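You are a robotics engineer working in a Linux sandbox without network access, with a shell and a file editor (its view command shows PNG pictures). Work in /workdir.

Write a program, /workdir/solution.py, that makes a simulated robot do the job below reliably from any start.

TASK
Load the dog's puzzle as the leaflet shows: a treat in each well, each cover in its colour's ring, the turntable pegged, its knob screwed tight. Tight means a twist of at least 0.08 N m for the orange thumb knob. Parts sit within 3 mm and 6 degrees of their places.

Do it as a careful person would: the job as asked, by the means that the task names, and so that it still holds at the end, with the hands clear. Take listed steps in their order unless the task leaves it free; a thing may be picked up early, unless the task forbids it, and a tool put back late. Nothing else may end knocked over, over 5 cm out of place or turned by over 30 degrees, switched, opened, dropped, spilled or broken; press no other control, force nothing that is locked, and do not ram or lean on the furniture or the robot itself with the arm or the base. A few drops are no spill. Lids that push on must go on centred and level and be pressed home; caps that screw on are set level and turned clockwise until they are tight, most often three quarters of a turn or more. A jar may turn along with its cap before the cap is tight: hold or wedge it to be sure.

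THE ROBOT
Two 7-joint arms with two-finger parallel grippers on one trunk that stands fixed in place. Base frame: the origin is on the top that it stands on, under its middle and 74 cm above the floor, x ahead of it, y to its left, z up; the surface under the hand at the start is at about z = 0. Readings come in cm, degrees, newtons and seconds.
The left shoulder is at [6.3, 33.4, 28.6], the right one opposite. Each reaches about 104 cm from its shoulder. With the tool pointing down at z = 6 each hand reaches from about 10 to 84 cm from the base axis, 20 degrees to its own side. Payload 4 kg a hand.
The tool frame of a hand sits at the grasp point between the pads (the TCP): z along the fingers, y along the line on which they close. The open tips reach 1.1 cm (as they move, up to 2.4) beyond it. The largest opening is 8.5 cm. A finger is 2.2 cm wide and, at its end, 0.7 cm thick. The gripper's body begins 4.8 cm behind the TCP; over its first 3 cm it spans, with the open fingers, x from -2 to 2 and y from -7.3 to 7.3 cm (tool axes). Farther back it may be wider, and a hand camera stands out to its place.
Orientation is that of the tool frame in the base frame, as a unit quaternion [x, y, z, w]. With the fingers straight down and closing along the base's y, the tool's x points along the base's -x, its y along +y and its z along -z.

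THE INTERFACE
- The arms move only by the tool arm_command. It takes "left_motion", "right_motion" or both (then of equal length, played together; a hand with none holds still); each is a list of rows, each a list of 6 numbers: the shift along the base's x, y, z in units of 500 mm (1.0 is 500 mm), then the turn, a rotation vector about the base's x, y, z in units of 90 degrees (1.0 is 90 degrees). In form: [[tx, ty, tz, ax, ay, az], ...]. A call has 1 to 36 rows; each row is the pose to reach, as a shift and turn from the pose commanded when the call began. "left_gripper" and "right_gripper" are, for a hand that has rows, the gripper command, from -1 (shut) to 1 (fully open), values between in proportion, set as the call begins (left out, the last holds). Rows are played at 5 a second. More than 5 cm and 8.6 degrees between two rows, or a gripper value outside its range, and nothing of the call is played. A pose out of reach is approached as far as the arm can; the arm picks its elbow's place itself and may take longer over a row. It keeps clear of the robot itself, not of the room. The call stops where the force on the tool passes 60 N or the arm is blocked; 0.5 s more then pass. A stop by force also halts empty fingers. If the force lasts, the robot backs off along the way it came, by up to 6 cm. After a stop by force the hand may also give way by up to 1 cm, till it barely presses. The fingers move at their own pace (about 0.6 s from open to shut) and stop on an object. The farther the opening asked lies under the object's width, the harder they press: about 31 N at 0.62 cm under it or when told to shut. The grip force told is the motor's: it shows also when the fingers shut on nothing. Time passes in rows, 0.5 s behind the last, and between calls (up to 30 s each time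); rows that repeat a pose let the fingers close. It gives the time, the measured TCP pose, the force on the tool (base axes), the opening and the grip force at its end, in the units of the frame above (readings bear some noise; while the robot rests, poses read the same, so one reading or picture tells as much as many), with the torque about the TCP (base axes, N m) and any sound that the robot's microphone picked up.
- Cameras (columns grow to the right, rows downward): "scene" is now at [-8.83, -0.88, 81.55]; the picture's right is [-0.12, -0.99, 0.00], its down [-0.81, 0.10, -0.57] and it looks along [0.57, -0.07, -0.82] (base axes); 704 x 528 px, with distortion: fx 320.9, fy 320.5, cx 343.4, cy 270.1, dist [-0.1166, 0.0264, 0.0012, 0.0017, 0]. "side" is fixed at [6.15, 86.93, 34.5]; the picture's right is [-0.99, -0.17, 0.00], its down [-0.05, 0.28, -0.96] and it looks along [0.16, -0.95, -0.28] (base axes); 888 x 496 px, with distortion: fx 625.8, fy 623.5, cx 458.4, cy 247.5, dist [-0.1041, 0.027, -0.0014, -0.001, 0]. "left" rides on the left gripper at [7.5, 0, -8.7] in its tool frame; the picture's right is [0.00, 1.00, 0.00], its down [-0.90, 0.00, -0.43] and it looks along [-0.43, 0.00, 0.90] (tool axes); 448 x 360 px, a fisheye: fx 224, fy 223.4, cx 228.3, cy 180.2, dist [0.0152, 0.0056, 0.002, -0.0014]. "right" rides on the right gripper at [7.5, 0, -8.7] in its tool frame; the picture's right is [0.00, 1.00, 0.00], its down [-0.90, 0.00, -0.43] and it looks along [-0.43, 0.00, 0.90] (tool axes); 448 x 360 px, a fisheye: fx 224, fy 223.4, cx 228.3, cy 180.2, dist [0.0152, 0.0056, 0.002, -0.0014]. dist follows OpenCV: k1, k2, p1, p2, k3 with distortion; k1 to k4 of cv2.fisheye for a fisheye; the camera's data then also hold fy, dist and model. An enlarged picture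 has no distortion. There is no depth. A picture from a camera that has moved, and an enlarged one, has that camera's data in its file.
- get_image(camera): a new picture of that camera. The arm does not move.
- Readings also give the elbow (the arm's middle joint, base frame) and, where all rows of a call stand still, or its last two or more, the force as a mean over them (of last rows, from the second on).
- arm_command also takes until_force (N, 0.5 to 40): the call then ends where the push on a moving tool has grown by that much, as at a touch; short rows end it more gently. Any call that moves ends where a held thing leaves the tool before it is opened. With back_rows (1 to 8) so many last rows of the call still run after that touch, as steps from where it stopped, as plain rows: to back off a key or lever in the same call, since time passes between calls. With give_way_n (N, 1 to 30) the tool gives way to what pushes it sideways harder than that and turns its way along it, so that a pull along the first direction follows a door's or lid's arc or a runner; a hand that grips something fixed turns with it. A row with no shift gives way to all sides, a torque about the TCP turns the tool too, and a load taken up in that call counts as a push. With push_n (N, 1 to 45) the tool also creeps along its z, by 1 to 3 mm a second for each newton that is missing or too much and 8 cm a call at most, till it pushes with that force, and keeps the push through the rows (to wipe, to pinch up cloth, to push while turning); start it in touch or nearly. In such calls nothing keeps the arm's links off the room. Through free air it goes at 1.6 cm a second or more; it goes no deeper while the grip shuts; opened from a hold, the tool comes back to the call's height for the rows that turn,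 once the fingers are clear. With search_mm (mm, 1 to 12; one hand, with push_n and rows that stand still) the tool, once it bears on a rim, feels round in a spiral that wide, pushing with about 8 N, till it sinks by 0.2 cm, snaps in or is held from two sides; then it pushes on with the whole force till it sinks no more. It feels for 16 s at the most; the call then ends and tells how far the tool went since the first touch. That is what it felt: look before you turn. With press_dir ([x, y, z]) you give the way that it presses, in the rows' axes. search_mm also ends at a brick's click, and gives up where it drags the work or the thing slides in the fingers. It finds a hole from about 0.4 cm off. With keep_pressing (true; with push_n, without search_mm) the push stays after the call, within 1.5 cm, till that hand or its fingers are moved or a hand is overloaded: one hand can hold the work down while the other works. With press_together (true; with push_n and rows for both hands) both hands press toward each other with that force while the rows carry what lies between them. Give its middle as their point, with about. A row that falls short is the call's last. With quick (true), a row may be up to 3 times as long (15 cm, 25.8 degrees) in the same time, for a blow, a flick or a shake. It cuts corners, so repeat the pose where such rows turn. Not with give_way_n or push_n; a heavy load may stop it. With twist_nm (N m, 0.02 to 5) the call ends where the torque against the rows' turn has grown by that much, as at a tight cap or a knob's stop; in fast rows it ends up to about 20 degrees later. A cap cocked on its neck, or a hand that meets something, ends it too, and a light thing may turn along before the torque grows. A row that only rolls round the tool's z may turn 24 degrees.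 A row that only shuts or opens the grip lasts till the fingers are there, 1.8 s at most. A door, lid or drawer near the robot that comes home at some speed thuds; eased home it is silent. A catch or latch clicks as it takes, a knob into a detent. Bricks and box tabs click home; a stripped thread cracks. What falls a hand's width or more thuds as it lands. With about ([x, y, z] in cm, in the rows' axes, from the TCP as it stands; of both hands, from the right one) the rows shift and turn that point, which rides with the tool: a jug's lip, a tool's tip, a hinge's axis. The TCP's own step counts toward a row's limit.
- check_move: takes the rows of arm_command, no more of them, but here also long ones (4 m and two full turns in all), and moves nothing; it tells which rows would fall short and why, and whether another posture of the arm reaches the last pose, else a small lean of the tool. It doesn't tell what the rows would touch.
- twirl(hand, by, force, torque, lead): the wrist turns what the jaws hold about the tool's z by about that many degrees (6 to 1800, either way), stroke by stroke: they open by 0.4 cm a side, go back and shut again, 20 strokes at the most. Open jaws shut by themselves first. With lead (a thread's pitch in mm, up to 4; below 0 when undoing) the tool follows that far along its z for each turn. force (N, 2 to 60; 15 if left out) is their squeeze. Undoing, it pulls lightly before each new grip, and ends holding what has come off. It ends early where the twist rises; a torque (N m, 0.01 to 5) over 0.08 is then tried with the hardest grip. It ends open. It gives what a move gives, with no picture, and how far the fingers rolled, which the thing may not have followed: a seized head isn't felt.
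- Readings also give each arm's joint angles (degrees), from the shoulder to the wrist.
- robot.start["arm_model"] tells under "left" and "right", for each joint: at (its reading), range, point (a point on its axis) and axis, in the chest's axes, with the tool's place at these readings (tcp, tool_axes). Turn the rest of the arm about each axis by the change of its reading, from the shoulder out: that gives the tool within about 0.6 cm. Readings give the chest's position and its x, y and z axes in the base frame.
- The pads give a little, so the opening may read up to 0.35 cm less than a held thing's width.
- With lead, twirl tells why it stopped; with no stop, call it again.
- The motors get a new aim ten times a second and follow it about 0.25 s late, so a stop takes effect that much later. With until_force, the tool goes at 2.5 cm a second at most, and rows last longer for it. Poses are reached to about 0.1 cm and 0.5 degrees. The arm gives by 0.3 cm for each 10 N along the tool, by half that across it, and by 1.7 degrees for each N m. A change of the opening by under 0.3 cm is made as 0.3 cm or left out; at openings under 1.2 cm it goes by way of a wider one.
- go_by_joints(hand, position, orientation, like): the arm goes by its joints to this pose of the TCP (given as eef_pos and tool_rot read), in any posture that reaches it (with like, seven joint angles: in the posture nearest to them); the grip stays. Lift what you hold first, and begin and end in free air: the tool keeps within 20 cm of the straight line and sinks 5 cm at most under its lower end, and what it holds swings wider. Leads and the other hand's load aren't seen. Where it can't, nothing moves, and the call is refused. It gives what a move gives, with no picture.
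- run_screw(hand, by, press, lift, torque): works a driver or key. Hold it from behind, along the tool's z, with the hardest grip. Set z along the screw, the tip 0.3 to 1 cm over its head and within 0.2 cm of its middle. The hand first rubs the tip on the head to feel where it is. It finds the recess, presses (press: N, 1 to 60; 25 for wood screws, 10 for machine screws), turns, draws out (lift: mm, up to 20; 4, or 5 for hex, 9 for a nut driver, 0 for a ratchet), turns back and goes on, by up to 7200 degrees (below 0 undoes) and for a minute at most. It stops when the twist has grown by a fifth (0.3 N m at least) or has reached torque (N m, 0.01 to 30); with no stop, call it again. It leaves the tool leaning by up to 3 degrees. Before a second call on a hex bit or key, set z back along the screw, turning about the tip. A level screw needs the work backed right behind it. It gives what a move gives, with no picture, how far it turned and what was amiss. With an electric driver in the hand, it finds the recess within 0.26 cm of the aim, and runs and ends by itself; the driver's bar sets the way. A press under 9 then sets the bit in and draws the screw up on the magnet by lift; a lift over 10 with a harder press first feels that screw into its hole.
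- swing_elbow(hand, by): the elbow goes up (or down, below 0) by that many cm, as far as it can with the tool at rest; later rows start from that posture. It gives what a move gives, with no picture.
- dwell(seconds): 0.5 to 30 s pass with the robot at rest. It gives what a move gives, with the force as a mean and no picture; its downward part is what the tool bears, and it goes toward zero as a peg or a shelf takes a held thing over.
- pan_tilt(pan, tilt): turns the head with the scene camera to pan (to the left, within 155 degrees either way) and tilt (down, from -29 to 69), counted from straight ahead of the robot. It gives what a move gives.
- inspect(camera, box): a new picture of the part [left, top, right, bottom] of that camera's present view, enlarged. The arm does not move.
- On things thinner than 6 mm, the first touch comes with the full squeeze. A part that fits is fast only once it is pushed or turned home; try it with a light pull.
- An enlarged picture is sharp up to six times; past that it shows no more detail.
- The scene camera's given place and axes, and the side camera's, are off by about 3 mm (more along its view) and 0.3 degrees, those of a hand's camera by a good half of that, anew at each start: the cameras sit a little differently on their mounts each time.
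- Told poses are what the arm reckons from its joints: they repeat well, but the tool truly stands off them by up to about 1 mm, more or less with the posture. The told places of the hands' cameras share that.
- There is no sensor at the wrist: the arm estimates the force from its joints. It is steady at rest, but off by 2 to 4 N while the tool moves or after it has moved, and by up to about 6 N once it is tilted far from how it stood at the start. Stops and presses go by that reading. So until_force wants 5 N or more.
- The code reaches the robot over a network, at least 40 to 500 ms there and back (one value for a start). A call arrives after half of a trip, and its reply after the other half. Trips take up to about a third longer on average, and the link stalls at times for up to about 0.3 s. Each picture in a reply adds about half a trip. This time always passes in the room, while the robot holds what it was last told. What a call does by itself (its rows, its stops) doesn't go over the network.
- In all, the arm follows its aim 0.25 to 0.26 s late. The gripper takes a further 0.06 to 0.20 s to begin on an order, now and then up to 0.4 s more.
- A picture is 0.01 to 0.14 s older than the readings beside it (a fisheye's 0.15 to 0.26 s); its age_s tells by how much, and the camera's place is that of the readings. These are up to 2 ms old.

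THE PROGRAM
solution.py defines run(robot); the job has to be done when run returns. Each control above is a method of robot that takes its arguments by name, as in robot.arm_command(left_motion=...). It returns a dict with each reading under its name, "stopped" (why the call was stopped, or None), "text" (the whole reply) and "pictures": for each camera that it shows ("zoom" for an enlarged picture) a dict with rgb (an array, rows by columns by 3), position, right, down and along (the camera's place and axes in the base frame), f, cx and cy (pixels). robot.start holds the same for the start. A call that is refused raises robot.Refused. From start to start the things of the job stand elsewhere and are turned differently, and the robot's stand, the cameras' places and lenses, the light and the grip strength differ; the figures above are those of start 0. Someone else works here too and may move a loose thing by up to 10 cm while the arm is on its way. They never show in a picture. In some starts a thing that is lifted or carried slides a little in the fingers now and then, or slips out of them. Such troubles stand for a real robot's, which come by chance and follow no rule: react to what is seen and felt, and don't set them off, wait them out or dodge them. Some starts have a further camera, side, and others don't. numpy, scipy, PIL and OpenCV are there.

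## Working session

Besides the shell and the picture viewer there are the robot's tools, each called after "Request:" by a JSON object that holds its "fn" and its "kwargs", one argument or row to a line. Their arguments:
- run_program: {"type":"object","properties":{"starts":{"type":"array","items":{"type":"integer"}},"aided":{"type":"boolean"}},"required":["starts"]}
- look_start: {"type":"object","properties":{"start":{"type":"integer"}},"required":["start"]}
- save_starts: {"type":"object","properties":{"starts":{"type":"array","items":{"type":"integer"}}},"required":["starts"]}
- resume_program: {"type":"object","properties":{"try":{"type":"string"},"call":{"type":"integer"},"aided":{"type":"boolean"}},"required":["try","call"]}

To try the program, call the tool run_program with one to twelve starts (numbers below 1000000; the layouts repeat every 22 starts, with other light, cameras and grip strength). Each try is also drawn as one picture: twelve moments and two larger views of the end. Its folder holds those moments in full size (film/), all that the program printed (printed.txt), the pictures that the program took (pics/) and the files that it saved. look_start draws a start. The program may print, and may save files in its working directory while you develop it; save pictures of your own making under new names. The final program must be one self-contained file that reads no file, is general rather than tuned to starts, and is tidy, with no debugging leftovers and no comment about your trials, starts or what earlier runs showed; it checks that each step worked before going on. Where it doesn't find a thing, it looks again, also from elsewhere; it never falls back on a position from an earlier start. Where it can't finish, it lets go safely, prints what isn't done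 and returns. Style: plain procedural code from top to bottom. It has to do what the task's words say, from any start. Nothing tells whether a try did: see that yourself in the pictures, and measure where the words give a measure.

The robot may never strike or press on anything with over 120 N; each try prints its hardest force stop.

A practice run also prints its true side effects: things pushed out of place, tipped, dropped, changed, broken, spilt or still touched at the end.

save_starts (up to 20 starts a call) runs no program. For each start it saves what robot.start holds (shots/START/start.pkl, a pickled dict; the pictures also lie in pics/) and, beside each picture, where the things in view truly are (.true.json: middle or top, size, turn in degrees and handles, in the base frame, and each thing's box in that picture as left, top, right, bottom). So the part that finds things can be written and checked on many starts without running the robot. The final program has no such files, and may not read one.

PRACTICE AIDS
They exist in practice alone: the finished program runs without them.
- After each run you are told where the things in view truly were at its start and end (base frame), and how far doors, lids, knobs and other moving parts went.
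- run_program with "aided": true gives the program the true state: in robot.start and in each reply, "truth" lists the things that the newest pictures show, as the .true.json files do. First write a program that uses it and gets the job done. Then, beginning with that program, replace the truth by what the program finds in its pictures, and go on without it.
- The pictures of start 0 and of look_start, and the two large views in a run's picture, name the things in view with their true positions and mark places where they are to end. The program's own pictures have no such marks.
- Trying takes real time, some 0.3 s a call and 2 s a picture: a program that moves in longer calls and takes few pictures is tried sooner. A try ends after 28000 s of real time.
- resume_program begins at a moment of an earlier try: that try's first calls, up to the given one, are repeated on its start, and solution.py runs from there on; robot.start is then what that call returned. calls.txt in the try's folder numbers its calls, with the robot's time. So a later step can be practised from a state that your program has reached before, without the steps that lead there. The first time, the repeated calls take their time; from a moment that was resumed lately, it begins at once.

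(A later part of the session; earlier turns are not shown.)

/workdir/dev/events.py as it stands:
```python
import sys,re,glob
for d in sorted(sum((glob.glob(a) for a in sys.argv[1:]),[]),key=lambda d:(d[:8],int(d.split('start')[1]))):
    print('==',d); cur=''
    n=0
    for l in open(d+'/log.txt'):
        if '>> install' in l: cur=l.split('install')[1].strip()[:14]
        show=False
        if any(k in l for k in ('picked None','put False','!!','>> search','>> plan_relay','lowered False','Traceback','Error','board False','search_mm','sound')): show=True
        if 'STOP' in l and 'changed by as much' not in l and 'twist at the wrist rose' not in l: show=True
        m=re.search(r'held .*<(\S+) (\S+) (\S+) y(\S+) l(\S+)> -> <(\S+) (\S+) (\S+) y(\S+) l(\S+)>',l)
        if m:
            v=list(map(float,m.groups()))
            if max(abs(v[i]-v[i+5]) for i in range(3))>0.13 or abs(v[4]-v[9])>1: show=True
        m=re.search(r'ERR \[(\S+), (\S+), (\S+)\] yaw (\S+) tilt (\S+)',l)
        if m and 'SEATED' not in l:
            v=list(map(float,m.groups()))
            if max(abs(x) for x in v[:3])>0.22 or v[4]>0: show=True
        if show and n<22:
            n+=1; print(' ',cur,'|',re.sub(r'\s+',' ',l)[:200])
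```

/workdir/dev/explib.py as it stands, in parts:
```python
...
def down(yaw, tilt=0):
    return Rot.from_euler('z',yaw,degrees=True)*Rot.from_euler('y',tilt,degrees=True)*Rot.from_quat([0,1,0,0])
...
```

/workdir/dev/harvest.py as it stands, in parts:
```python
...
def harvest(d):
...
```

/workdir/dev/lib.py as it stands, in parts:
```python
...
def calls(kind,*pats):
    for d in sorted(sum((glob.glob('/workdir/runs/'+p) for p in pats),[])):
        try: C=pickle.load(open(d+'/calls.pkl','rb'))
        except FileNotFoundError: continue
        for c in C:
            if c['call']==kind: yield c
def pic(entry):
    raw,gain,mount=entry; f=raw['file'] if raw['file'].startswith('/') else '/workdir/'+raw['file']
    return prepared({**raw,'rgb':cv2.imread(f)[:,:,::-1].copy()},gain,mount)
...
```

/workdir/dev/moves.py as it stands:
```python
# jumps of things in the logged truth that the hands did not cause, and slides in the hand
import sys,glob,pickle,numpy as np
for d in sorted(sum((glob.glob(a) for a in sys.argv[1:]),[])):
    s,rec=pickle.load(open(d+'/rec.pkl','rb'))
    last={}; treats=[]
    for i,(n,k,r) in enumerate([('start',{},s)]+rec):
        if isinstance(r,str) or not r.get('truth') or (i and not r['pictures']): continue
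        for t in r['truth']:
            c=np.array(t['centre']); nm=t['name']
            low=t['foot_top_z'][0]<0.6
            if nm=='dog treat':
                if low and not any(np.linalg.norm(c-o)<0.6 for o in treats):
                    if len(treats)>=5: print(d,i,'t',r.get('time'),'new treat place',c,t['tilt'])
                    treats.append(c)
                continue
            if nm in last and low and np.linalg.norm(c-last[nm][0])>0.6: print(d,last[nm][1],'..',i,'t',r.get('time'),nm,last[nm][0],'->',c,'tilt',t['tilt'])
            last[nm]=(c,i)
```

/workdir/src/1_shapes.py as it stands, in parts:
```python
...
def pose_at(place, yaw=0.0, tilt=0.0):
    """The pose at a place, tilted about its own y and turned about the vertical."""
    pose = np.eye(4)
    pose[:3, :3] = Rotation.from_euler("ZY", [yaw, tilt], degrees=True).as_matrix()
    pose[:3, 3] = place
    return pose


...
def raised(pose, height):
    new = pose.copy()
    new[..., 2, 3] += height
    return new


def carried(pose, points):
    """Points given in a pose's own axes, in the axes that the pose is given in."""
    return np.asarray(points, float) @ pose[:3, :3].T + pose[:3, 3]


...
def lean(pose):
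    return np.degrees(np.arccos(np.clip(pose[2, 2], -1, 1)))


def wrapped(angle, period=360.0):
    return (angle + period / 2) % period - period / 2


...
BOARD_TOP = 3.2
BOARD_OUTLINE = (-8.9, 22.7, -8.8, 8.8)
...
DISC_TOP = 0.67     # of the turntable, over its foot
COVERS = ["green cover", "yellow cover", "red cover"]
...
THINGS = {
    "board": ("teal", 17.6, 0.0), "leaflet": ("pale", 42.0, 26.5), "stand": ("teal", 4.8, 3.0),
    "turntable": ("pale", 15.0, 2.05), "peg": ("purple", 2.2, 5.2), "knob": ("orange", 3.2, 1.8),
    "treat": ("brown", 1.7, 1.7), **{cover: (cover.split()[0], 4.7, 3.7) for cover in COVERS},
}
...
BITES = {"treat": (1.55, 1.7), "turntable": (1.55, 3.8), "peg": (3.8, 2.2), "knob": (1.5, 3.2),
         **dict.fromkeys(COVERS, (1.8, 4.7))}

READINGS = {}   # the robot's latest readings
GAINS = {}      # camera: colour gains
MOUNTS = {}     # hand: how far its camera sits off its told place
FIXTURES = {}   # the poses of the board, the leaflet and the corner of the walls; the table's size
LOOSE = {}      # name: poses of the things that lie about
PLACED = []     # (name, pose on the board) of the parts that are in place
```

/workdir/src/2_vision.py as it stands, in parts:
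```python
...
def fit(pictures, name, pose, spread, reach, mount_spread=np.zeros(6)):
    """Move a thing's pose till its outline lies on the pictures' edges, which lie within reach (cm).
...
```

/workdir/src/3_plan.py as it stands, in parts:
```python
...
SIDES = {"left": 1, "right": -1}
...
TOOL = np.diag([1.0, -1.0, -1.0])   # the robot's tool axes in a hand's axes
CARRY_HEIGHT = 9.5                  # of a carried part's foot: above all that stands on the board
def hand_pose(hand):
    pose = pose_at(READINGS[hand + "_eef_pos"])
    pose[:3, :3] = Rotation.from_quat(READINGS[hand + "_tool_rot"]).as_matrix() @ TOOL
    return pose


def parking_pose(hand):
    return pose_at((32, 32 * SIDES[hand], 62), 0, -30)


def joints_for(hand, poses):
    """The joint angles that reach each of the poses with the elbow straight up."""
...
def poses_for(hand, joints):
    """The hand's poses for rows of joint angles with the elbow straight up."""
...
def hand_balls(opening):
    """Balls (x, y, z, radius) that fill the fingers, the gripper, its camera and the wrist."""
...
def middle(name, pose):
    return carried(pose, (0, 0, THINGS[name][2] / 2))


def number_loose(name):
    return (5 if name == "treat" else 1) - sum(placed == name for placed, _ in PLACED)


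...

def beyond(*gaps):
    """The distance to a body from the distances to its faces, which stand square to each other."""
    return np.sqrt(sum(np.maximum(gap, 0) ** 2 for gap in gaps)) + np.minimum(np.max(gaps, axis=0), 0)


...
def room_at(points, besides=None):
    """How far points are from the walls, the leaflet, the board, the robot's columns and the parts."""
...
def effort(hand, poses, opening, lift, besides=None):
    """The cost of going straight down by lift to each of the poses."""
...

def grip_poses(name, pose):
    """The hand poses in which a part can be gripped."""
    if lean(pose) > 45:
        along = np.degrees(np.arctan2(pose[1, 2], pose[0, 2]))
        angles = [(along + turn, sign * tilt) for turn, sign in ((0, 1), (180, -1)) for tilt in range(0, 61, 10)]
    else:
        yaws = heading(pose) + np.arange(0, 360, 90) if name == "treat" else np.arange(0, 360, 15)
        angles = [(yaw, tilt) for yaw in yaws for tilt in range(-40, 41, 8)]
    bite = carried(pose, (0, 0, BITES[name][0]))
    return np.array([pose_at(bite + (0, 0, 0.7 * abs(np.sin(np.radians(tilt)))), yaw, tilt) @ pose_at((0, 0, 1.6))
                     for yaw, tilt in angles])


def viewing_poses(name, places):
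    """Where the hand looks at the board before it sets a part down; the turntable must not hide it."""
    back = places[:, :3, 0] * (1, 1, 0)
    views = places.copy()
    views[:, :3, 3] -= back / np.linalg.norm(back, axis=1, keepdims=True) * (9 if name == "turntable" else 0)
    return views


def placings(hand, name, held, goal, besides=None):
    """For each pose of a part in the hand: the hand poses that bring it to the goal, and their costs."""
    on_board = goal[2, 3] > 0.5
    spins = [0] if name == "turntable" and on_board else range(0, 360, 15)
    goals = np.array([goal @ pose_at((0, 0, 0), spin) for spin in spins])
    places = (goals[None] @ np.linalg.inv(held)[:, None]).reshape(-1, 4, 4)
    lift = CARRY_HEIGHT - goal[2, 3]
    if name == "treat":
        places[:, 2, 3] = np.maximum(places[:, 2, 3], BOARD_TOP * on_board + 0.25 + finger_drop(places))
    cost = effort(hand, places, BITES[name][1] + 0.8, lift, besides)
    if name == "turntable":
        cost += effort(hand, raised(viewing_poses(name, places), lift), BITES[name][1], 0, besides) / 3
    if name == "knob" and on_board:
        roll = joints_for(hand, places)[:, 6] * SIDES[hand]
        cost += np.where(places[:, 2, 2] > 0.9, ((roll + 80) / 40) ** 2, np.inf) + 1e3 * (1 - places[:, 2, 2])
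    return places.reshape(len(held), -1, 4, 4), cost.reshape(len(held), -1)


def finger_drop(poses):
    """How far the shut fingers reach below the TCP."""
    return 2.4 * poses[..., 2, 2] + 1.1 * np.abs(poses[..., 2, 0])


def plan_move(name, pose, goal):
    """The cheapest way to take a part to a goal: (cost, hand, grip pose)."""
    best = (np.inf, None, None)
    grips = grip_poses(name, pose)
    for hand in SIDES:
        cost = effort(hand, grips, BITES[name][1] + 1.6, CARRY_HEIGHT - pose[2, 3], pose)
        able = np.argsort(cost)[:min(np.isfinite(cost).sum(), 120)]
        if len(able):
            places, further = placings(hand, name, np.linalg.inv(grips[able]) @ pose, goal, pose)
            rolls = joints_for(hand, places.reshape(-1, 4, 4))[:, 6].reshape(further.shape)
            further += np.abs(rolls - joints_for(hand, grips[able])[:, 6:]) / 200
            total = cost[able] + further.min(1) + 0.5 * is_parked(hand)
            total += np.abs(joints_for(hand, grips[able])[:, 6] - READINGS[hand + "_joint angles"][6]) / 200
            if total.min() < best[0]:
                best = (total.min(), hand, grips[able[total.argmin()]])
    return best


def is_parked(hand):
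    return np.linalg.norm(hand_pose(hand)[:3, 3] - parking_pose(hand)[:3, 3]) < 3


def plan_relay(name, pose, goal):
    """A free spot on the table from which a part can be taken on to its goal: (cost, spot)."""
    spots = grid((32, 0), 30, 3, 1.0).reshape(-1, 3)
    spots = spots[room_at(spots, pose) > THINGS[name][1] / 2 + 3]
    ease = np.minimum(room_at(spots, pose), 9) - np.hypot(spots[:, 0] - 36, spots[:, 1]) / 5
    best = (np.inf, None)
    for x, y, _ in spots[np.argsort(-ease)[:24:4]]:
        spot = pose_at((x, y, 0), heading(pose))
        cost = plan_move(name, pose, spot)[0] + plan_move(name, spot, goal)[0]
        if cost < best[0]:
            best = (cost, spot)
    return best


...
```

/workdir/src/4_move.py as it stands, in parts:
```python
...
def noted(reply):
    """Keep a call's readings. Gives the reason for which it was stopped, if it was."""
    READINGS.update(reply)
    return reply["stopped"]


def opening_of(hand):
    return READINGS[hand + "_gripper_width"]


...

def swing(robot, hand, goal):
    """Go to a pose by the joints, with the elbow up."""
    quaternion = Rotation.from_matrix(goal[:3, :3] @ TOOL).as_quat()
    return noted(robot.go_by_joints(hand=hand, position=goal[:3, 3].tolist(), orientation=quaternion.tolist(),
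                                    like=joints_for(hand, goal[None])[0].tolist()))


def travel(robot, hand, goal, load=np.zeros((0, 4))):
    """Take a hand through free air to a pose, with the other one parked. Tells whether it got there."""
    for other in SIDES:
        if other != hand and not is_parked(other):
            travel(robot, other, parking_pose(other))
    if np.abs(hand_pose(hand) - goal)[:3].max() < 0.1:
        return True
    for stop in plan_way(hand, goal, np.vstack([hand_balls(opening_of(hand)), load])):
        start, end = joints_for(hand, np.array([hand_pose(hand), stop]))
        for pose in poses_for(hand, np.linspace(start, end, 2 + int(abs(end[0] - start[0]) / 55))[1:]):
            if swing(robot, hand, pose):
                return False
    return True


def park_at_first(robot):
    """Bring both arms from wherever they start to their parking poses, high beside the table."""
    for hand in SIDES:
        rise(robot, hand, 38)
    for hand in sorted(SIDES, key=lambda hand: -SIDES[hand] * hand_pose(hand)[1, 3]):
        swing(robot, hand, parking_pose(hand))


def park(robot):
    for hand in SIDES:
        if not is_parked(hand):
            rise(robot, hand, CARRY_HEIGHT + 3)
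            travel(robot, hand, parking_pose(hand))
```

```bash
cd /workdir && cp -r src backup/src_011
python3 - <<'E'
import pickle
s,rec=pickle.load(open('/workdir/runs/011_start4/rec.pkl','rb'))
for n,k,r in rec:
    if n=='twirl': print({a:b for a,b in r.items() if not a.startswith(('left','right','chest','text','truth'))}); 
for n,k,r in rec:
    if n=='twirl': print(r['text']); break
s,rec=pickle.load(open('/workdir/runs/011_start7/rec.pkl','rb'))
print(set(r['stopped'] for n,k,r in rec if not isinstance(r,str)))
E
cat > /tmp/h5.py <<'E'
exec(open('/workdir/dev/lib.py').read())
for c in calls('seated_pose','01*'):
    hand,name,seat=c['args']
    if name not in('knob','peg'): continue
    goal=c['after']['board']@seat
    if name=='knob': goal[2,3]=5.4
    p=pic(c['pics'][-1])
    a,sa,_=fit([p],name,goal,[.3,.3,0,0,0,0],0.8)
    b,sb,_=fit([p],name,raised(goal,.4),[.3,.3,1,0,0,0],0.8)
    d,sd,_=fit([p],name,raised(goal,.4),[0,0,1,0,0,0],0.8)
    print(c['run'][5:],name,(a-goal)[:3,3],'%.2f'%sa,(b-goal)[:3,3],'%.2f'%sb,(d-goal)[2,3].round(2),'%.2f'%sd)
E
python3 /tmp/h5.py | sort -k2,2
```

```text
{'stopped': None, 'time': 552.8, 'head pan, tilt': [-0.1, 64.0], 'fingers rolled': 1020.0, 'strokes': 6, 'pictures': {}}
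{'stopped': None, 'time': 613.2, 'head pan, tilt': [-0.1, 64.0], 'fingers rolled': 720.0, 'strokes': 5, 'pictures': {}}
{'stopped': 'the twist at the wrist rose to the torque asked for', 'time': 683.2, 'head pan, tilt': [-0.1, 64.0], 'fingers rolled': 682.0, 'strokes': 6, 'pictures': {}}
time: 552.8
left_eef_pos: [24.54, 1.69, 9.15]
left_tool_rot: [0.763, 0.647, 0.004, 0.007]
left_wrist_force: [-0.9, -0.7, 1.3]
left_mean force: [-0.83, -0.62, 1.33]
left_wrist_torque: [0.02, -0.37, -0.26]
left_gripper_width: 4.72
left_gripper_force: 0.2
left_joint angles: [15.3, 49.8, -71.1, 118.6, 59.3, 58.4, 161.2]
left_elbow: [36.9, 25.62, 56.2]
right_eef_pos: [32.04, -32.04, 62.01]
right_tool_rot: [0.966, 0.001, 0.26, 0.001]
right_wrist_force: [0.6, 1.6, -0.8]
right_mean force: [0.65, 1.65, -0.88]
right_wrist_torque: [-0.17, 0.09, 0.16]
right_gripper_width: 4.55
right_gripper_force: 0.1
right_joint angles: [5.7, -18.7, 0.2, 68.4, 3.0, 100.1, -4.1]
right_elbow: [-7.4, -34.9, 68.4]
chest position: [-0.0, -0.0, 28.59]
chest axes: [[1.0, 0.0, 0.0], [0.0, 1.0, 0.0], [0.0, 0.0, 1.0]]
head pan, tilt: [-0.1, 64.0]
fingers rolled: 1020.0
strokes: 6
{None, 'stopped (left hand): the force on the tool passed its limit at 65 N (the readings are from after the stop); the commanded pose is now the measured one', "stopped in row 9 (left hand): the force on the tool changed by as much as was asked; the commanded pose now lies on the row's line, as far along as the tool got", 'stopped (left hand): the force on the tool passed its limit at 72 N (the readings are from after the stop); the commanded pose is now the measured one', "stopped in row 24 (left hand): the force on the tool changed by as much as was asked; the commanded pose now lies on the row's line, as far along as the tool got", "stopped in row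 30 (right hand): the force on the tool changed by as much as was asked; the commanded pose now lies on the row's line, as far along as the tool got", 'stopped (left hand): the force on the tool passed its limit at 60 N (the readings are from after the stop); the commanded pose is now the measured one', 'stopped (left hand): the force on the tool passed its limit at 76 N (the readings are from after the stop); the commanded pose is now the measured one', 'stopped (left hand): the force on the tool passed its limit at 69 N (the readings are from after the stop); the commanded pose is now the measured one', 'the grip shut on nothing', 'stopped (left hand): the force on the tool passed its limit at 68 N (the readings are from after the stop); the commanded pose is now the measured one', 'stopped (left hand): the force on the tool passed its limit at 64 N (the readings are from after the stop); the commanded pose is now the measured one'}
010_start0 knob [-0.02 -0.06  0.  ] 0.83 [-0.05 -0.06 -0.06] 0.83 0.06 0.67
010_start18 knob [-0.03  0.03  0.  ] 0.86 [-0.03  0.02  0.03] 0.85 0.07 0.80
010_start3 knob [-0.03 -0.04  0.  ] 0.91 [-0.02 -0.04  0.02] 0.89 0.08 0.74
011_start10 knob [-0.06  0.03  0.  ] 0.82 [-0.07 -0.01  0.09] 0.82 0.02 0.67
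011_start13 knob [-0.05  0.01  0.  ] 0.86 [-0.05  0.    0.02] 0.86 0.08 0.82
011_start14 knob [-0.05  0.04  0.  ] 0.71 [-0.06  0.01  0.09] 0.73 0.11 0.61
011_start15 knob [-0.01  0.02  0.  ] 0.85 [-0.03 -0.06  0.19] 0.83 0.07 0.86
011_start4 knob [0.07 0.02 0.  ] 0.85 [0.02 0.05 0.15] 0.76 0.1 0.67
011_start5 knob [-0.08  0.08  0.  ] 0.85 [-0.08  0.08  0.  ] 0.89 0.1 0.52
011_start6 knob [-0.07  0.04  0.  ] 0.82 [-0.07  0.08 -0.07] 0.82 0.01 0.41
011_start8 knob [-0.03  0.03  0.  ] 0.88 [-0.06 -0.04  0.19] 0.83 0.07 0.73
011_start9 knob [-0.01 -0.08  0.  ] 0.79 [ 0.01 -0.07  0.05] 0.77 0.08 0.65
010_start0 peg [-0.09  0.07  0.  ] 0.87 [-0.07  0.06  0.05] 0.86 0.2 0.75
010_start18 peg [-0.13  0.12  0.  ] 0.76 [-0.1   0.07  0.08] 0.76 0.21 0.45
010_start3 peg [-0.07 -0.09  0.  ] 0.86 [-0.07 -0.09 -0.01] 0.86 0.2 0.49
011_start10 peg [-0.03 -0.02  0.  ] 0.88 [-0.08  0.03 -0.16] 0.90 0.02 0.63
011_start13 peg [ 0.11 -0.05  0.  ] 0.85 [ 0.2  -0.1  -0.19] 0.78 0.2 0.74
011_start14 peg [0.09 0.05 0.  ] 0.86 [ 0.25  0.01 -0.28] 0.60 0.13 0.31
011_start15 peg [-0.03  0.02  0.  ] 0.94 [-0.04  0.08 -0.13] 0.93 0.05 0.81
011_start4 peg [-0.1   0.06  0.  ] 0.91 [-0.12  0.1  -0.08] 0.90 0.22 0.54
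011_start5 peg [-0.08  0.02  0.  ] 0.84 [-0.16  0.03 -0.15] 0.84 0.13 0.77
011_start6 peg [0.1  0.03 0.  ] 0.81 [ 0.2  -0.02 -0.2 ] 0.84 0.14 0.54
011_start7 peg [-0.07 -0.01  0.  ] 0.86 [-0.11  0.01 -0.09] 0.86 0.11 0.57
011_start8 peg [-0.12  0.09  0.  ] 0.87 [-0.13  0.1  -0.02] 0.87 0.2 0.69
011_start9 peg [-0.02  0.04  0.  ] 0.72 [-0.05  0.05 -0.04] 0.70 0.04 0.71
```

```bash
cd /workdir && python3 - <<'E'
def sub(f,a,b):
    s=open(f).read(); assert s.count(a)==1,(f,a,s.count(a)); open(f,'w').write(s.replace(a,b))
def between(f,start,end,new):
    s=open(f).read(); i=s.index(start); j=s.index(end,i) if end else len(s); open(f,'w').write(s[:i]+new+s[j:])
f='src/1_shapes.py'
sub(f,'''def wrapped(angle''','''def sine(angle):
    return np.sin(np.radians(angle))


def wrapped(angle''')
sub(f,'''FIXTURES = {}   # the poses of the board, the leaflet and the corner of the walls; the table's size
LOOSE = {}      # name: poses of the things that lie about
''','''FIXTURES = {}   # the poses of the board, the leaflet and the corner of the walls; the table's size and bare spots
LOOSE = {}      # name: poses of the things that lie about
SEATS = {}      # name: the places on the board that are still to be filled
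''')
sub(f,'''READINGS = {}''','''# The height of a part's foot over the board's top where it may first touch, and where it is to be let go.
HEIGHTS = {"treat": (-2.2, -2.2), "turntable": (3.25, 0.0), "peg": (DISC_TOP, -1.7), "knob": (3.25, 3.0),
           **dict.fromkeys(COVERS, (0.0, -0.7))}

READINGS = {}''')

f='src/3_plan.py'
between(f,'def number_loose','def beyond','''def lying_pose(name, place, yaw):
    """The pose of a part on its side, with its middle over a place on what it rests on."""
    _, width, height = THINGS[name]
    return pose_at(np.add(place, (0, 0, width / 2)), yaw, 90) @ pose_at((0, 0, -height / 2))


def upturned(name, pose):
    return pose @ pose_at((0, 0, THINGS[name][2]), 0, 180)


def on_board(point):
    x0, x1, y0, y1 = BOARD_OUTLINE
    x, y, _ = carried(np.linalg.inv(FIXTURES["board"]), point)
    return x0 < x < x1 and y0 < y < y1


def pillars(besides):
    """Upright cylinders (x, y, radius, top) round the robot's columns and the parts, but for the part at besides."""
    board = FIXTURES["board"]
    result = [(6, 33, 6.5, 70), (6, -33, 6.5, 70), (0, 0, 7.5, 17), (-2, 0, 5, 90), (*board[:2, 3], 0.7, 6.5)]
    things = [(name, pose) for name in LOOSE for pose in LOOSE[name] if pose is not besides]
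    for name, pose in things + [(name, board @ pose) for name, pose in PLACED]:
        _, width, height = THINGS[name]
        x, y, z = middle(name, pose)
        if name == "turntable":
            result += [(x, y, width / 2, pose[2, 3] + DISC_TOP), (x, y, 1.9, z + height / 2)]
        elif 45 < lean(pose) < 135:
            result.append((x, y, np.hypot(width, height) / 2, z + width / 2))
        else:
            result.append((x, y, width * (0.7 if name == "treat" else 0.5), z + height / 2))
    if besides is not None and np.hypot(*(besides - board)[:2, 3]) < 0.6:
        del result[4]
    return result


''')
between(f,'def grip_poses','def viewing_poses','''def grip_poses(name, pose):
    """The hand poses in which a part can be gripped: across its axis, and not too far from upright."""
    bite = BITES[name][0]
    if lean(pose) > 135:
        pose, bite = upturned(name, pose), max(THINGS[name][2] - bite, 1.4)
    grips = np.array([pose @ pose_at((0, 0, bite + 0.7 * abs(sine(tilt))), yaw, tilt) @ pose_at((0, 0, 1.6))
                      for yaw in range(0, 360, 90 if name == "treat" else 15) for tilt in range(-88, 89, 8)])
    grips = grips[grips[:, 2, 2] > 0.6]
    return raised(grips, 0.7 * sine(lean(pose)) * np.abs(grips[:, 2, 0]))


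''')
between(f,'def placings','def finger_drop','''def placings(hand, name, held, goal, besides=None):
    """For each pose of a part in the hand: the hand poses that bring it to the goal, and their costs."""
    seated = on_board(goal[:3, 3])
    spins = range(0, 360, {"turntable": 360, "treat": 90}.get(name, 15) if seated else 15)
    goals = np.array([goal @ pose_at((0, 0, 0), spin) for spin in spins])
    places = (goals[None] @ np.linalg.inv(held)[:, None]).reshape(-1, 4, 4)
    lift = CARRY_HEIGHT - goal[2, 3]
    if name == "treat":
        places[:, 2, 3] = np.maximum(places[:, 2, 3], BOARD_TOP * seated + 0.25 + finger_drop(places))
    cost = effort(hand, places, BITES[name][1] + 0.8, lift, besides)
    if name == "turntable" and seated:
        cost += effort(hand, raised(viewing_poses(name, places), lift), BITES[name][1], 0, besides) / 3
    if name == "knob" and seated:
        roll = joints_for(hand, places)[:, 6] * SIDES[hand]
        cost += np.where(places[:, 2, 2] > 0.998, ((roll + 100) / 40) ** 2, np.inf)
    return places.reshape(len(held), -1, 4, 4), cost.reshape(len(held), -1)


''')
between(f,'def plan_move','def is_parked','''def plan_move(name, pose, goal, failed):
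    """The cheapest way to take a part to a goal, unlike the (hand, grip) pairs that failed: (cost, hand, grip)."""
    best = (np.inf, None, None)
    grips = grip_poses(name, pose)
    for hand in SIDES:
        cost = effort(hand, grips, BITES[name][1] + 1.6, CARRY_HEIGHT - pose[2, 3], pose)
        cost += 4 * sum(np.abs(grips - grip).max(axis=(1, 2)) < 0.8 for other, grip in failed if other == hand)
        able = np.argsort(cost)[:min(np.isfinite(cost).sum(), 120)]
        if len(able):
            places, further = placings(hand, name, np.linalg.inv(grips[able]) @ pose, goal, pose)
            rolls = joints_for(hand, places.reshape(-1, 4, 4))[:, 6].reshape(further.shape)
            further += np.abs(rolls - joints_for(hand, grips[able])[:, 6:]) / 200
            total = cost[able] + further.min(1) + 0.5 * is_parked(hand)
            total += np.abs(joints_for(hand, grips[able])[:, 6] - READINGS[hand + "_joint angles"][6]) / 200
            if total.min() < best[0]:
                best = (total.min(), hand, grips[able[total.argmin()]])
    return best


''')
between(f,'def plan_relay',None,'''def free_spots(name, pose):
    """Poses in which to set a part down on bare table that both hands reach; on its side if it is upside down."""
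    points, bare = FIXTURES["bare"]
    room = np.minimum(bare, room_at(points + (0, 0, 1), pose)) - THINGS[name][1] / 2
    ease = np.where(room > 1, np.minimum(room, 7) - np.hypot(points[:, 0] - 34, points[:, 1]) / 5, -np.inf)
    chosen = []
    while len(chosen) < 4 and np.isfinite(ease.max()):
        chosen.append(points[ease.argmax()])
        ease[np.linalg.norm(points - chosen[-1], axis=1) < 10] = -np.inf
    if lean(pose) > 135:
        return [lying_pose(name, point, yaw) for point in chosen for yaw in range(0, 360, 90)]
    return [pose_at(point) for point in chosen]


def plan_step(name, pose, goal, failed):
    """The next move for a part: (hand, grip, spot). The spot is None if it can go straight to its goal."""
    cost, hand, grip = plan_move(name, pose, goal, failed)
    best = (cost, hand, grip, None)
    if cost > 25:
        for spot in free_spots(name, pose):
            cost, hand, grip = plan_move(name, pose, spot, failed)
            if 15 + cost < best[0]:
                cost += 15 + min(plan_move(name, spot, goal, [])[0], 30)
                best = min(best, (cost, hand, grip, spot), key=lambda option: option[0])
    return best[1:]


def plan_way(hand, goal, balls):
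    """Poses to pass by the joints on the way to a goal, as low as is clear of everything. None if none is."""
    ends = joints_for(hand, np.array([hand_pose(hand), goal]))
    best = (np.inf, None)
    for rise in (0, 6, 12, 20, 30):
        above = ends + rise * np.array([0, -1, 0, 0, 0, 1, 0]) * (ends[:, 1:2] > 0)
        joints = np.vstack([np.linspace(a, b, 30) for a, b in ((ends[0], above[0]), above, (above[1], ends[1]))])
        poses = poses_for(hand, joints)
        points = np.einsum("nij,bj->nbi", poses[:, :3, :3], balls[:, :3]) + poses[:, None, :3, 3]
        room = (room_at(points) - balls[:, 3]).min(1)
        lack = max(min(2.0, room[0] - 0.3, room[-1] - 0.3) - room.min(), 0) + rise / 100
        if lack < best[0] and room.min() > min(room[0], room[-1], 0.6) - 0.4:
            best = (lack, (list(poses_for(hand, above)) if rise else []) + [goal])
    return best[1]
''')

f='src/4_move.py'
between(f,'def swing',None,'''def swing(robot, hand, goal):
    """Go to a pose by the joints, with the elbow up. Tells whether the hand got there."""
    quaternion = Rotation.from_matrix(goal[:3, :3] @ TOOL).as_quat()
    try:
        return not noted(robot.go_by_joints(hand=hand, position=goal[:3, 3].tolist(), orientation=quaternion.tolist(),
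                                            like=joints_for(hand, goal[None])[0].tolist()))
    except robot.Refused:
        return False


def travel(robot, hand, goal, load=np.zeros((0, 4))):
    """Take a hand through free air to a pose, with the other one parked. Tells whether it got there."""
    if not all(park(robot, other) for other in SIDES if other != hand):
        return False
    if np.abs(hand_pose(hand) - goal)[:3].max() < 0.1:
        return True
    way = plan_way(hand, goal, np.vstack([hand_balls(opening_of(hand)), load]))
    for stop in way or []:
        start, end = joints_for(hand, np.array([hand_pose(hand), stop]))
        for pose in poses_for(hand, np.linspace(start, end, 2 + int(abs(end[0] - start[0]) / 55))[1:]):
            if not swing(robot, hand, pose):
                return False
    return way is not None


def park(robot, hand):
    """Bring a hand to its parking pose, high beside the table. Tells whether it is there."""
    for height in (CARRY_HEIGHT + 3, 25, 36):
        if not is_parked(hand):
            rise(robot, hand, height)
            go(robot, hand, parking_pose(hand))
    return is_parked(hand)


def park_at_first(robot):
    """Bring both arms to their parking poses from wherever they start, above all that may be on the table."""
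    for hand in SIDES:
        rise(robot, hand, 38)
    for hand in 2 * sorted(SIDES, key=lambda hand: -SIDES[hand] * hand_pose(hand)[1, 3]):
        if not is_parked(hand):
            swing(robot, hand, parking_pose(hand))
''')
between(f,'def travel','def park(','''def go(robot, hand, goal, load=np.zeros((0, 4))):
    """Take a hand, and the balls that fill its load, through free air to a pose. Tells whether it got there."""
    way = plan_way(hand, goal, np.vstack([hand_balls(opening_of(hand)), load]))
    for stop in way or []:
        start, end = joints_for(hand, np.array([hand_pose(hand), stop]))
        for pose in poses_for(hand, np.linspace(start, end, 2 + int(abs(end[0] - start[0]) / 55))[1:]):
            if not swing(robot, hand, pose):
                return False
    return way is not None


''')
sub(f,'''def park_at_first(robot):''','''def travel(robot, hand, goal, load=np.zeros((0, 4))):
    """Park the other hand and take this one to a pose. Tells whether it got there."""
    if not all(park(robot, other) for other in SIDES if other != hand):
        return False
    return np.abs(hand_pose(hand) - goal)[:3].max() < 0.1 or go(robot, hand, goal, load)


def park_at_first(robot):''')
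E
grep -n "def " src/4_move.py
```

```text
5:def noted(reply):
11:def opening_of(hand):
15:def glide(robot, hand, goal, step=3.0, **options):
25:def settle(robot, hand, goal, point):
34:def set_opening(robot, hand, width):
39:def rise(robot, hand, height):
46:def swing(robot, hand, goal):
56:def go(robot, hand, goal, load=np.zeros((0, 4))):
67:def park(robot, hand):
76:def travel(robot, hand, goal, load=np.zeros((0, 4))):
83:def park_at_first(robot):
```

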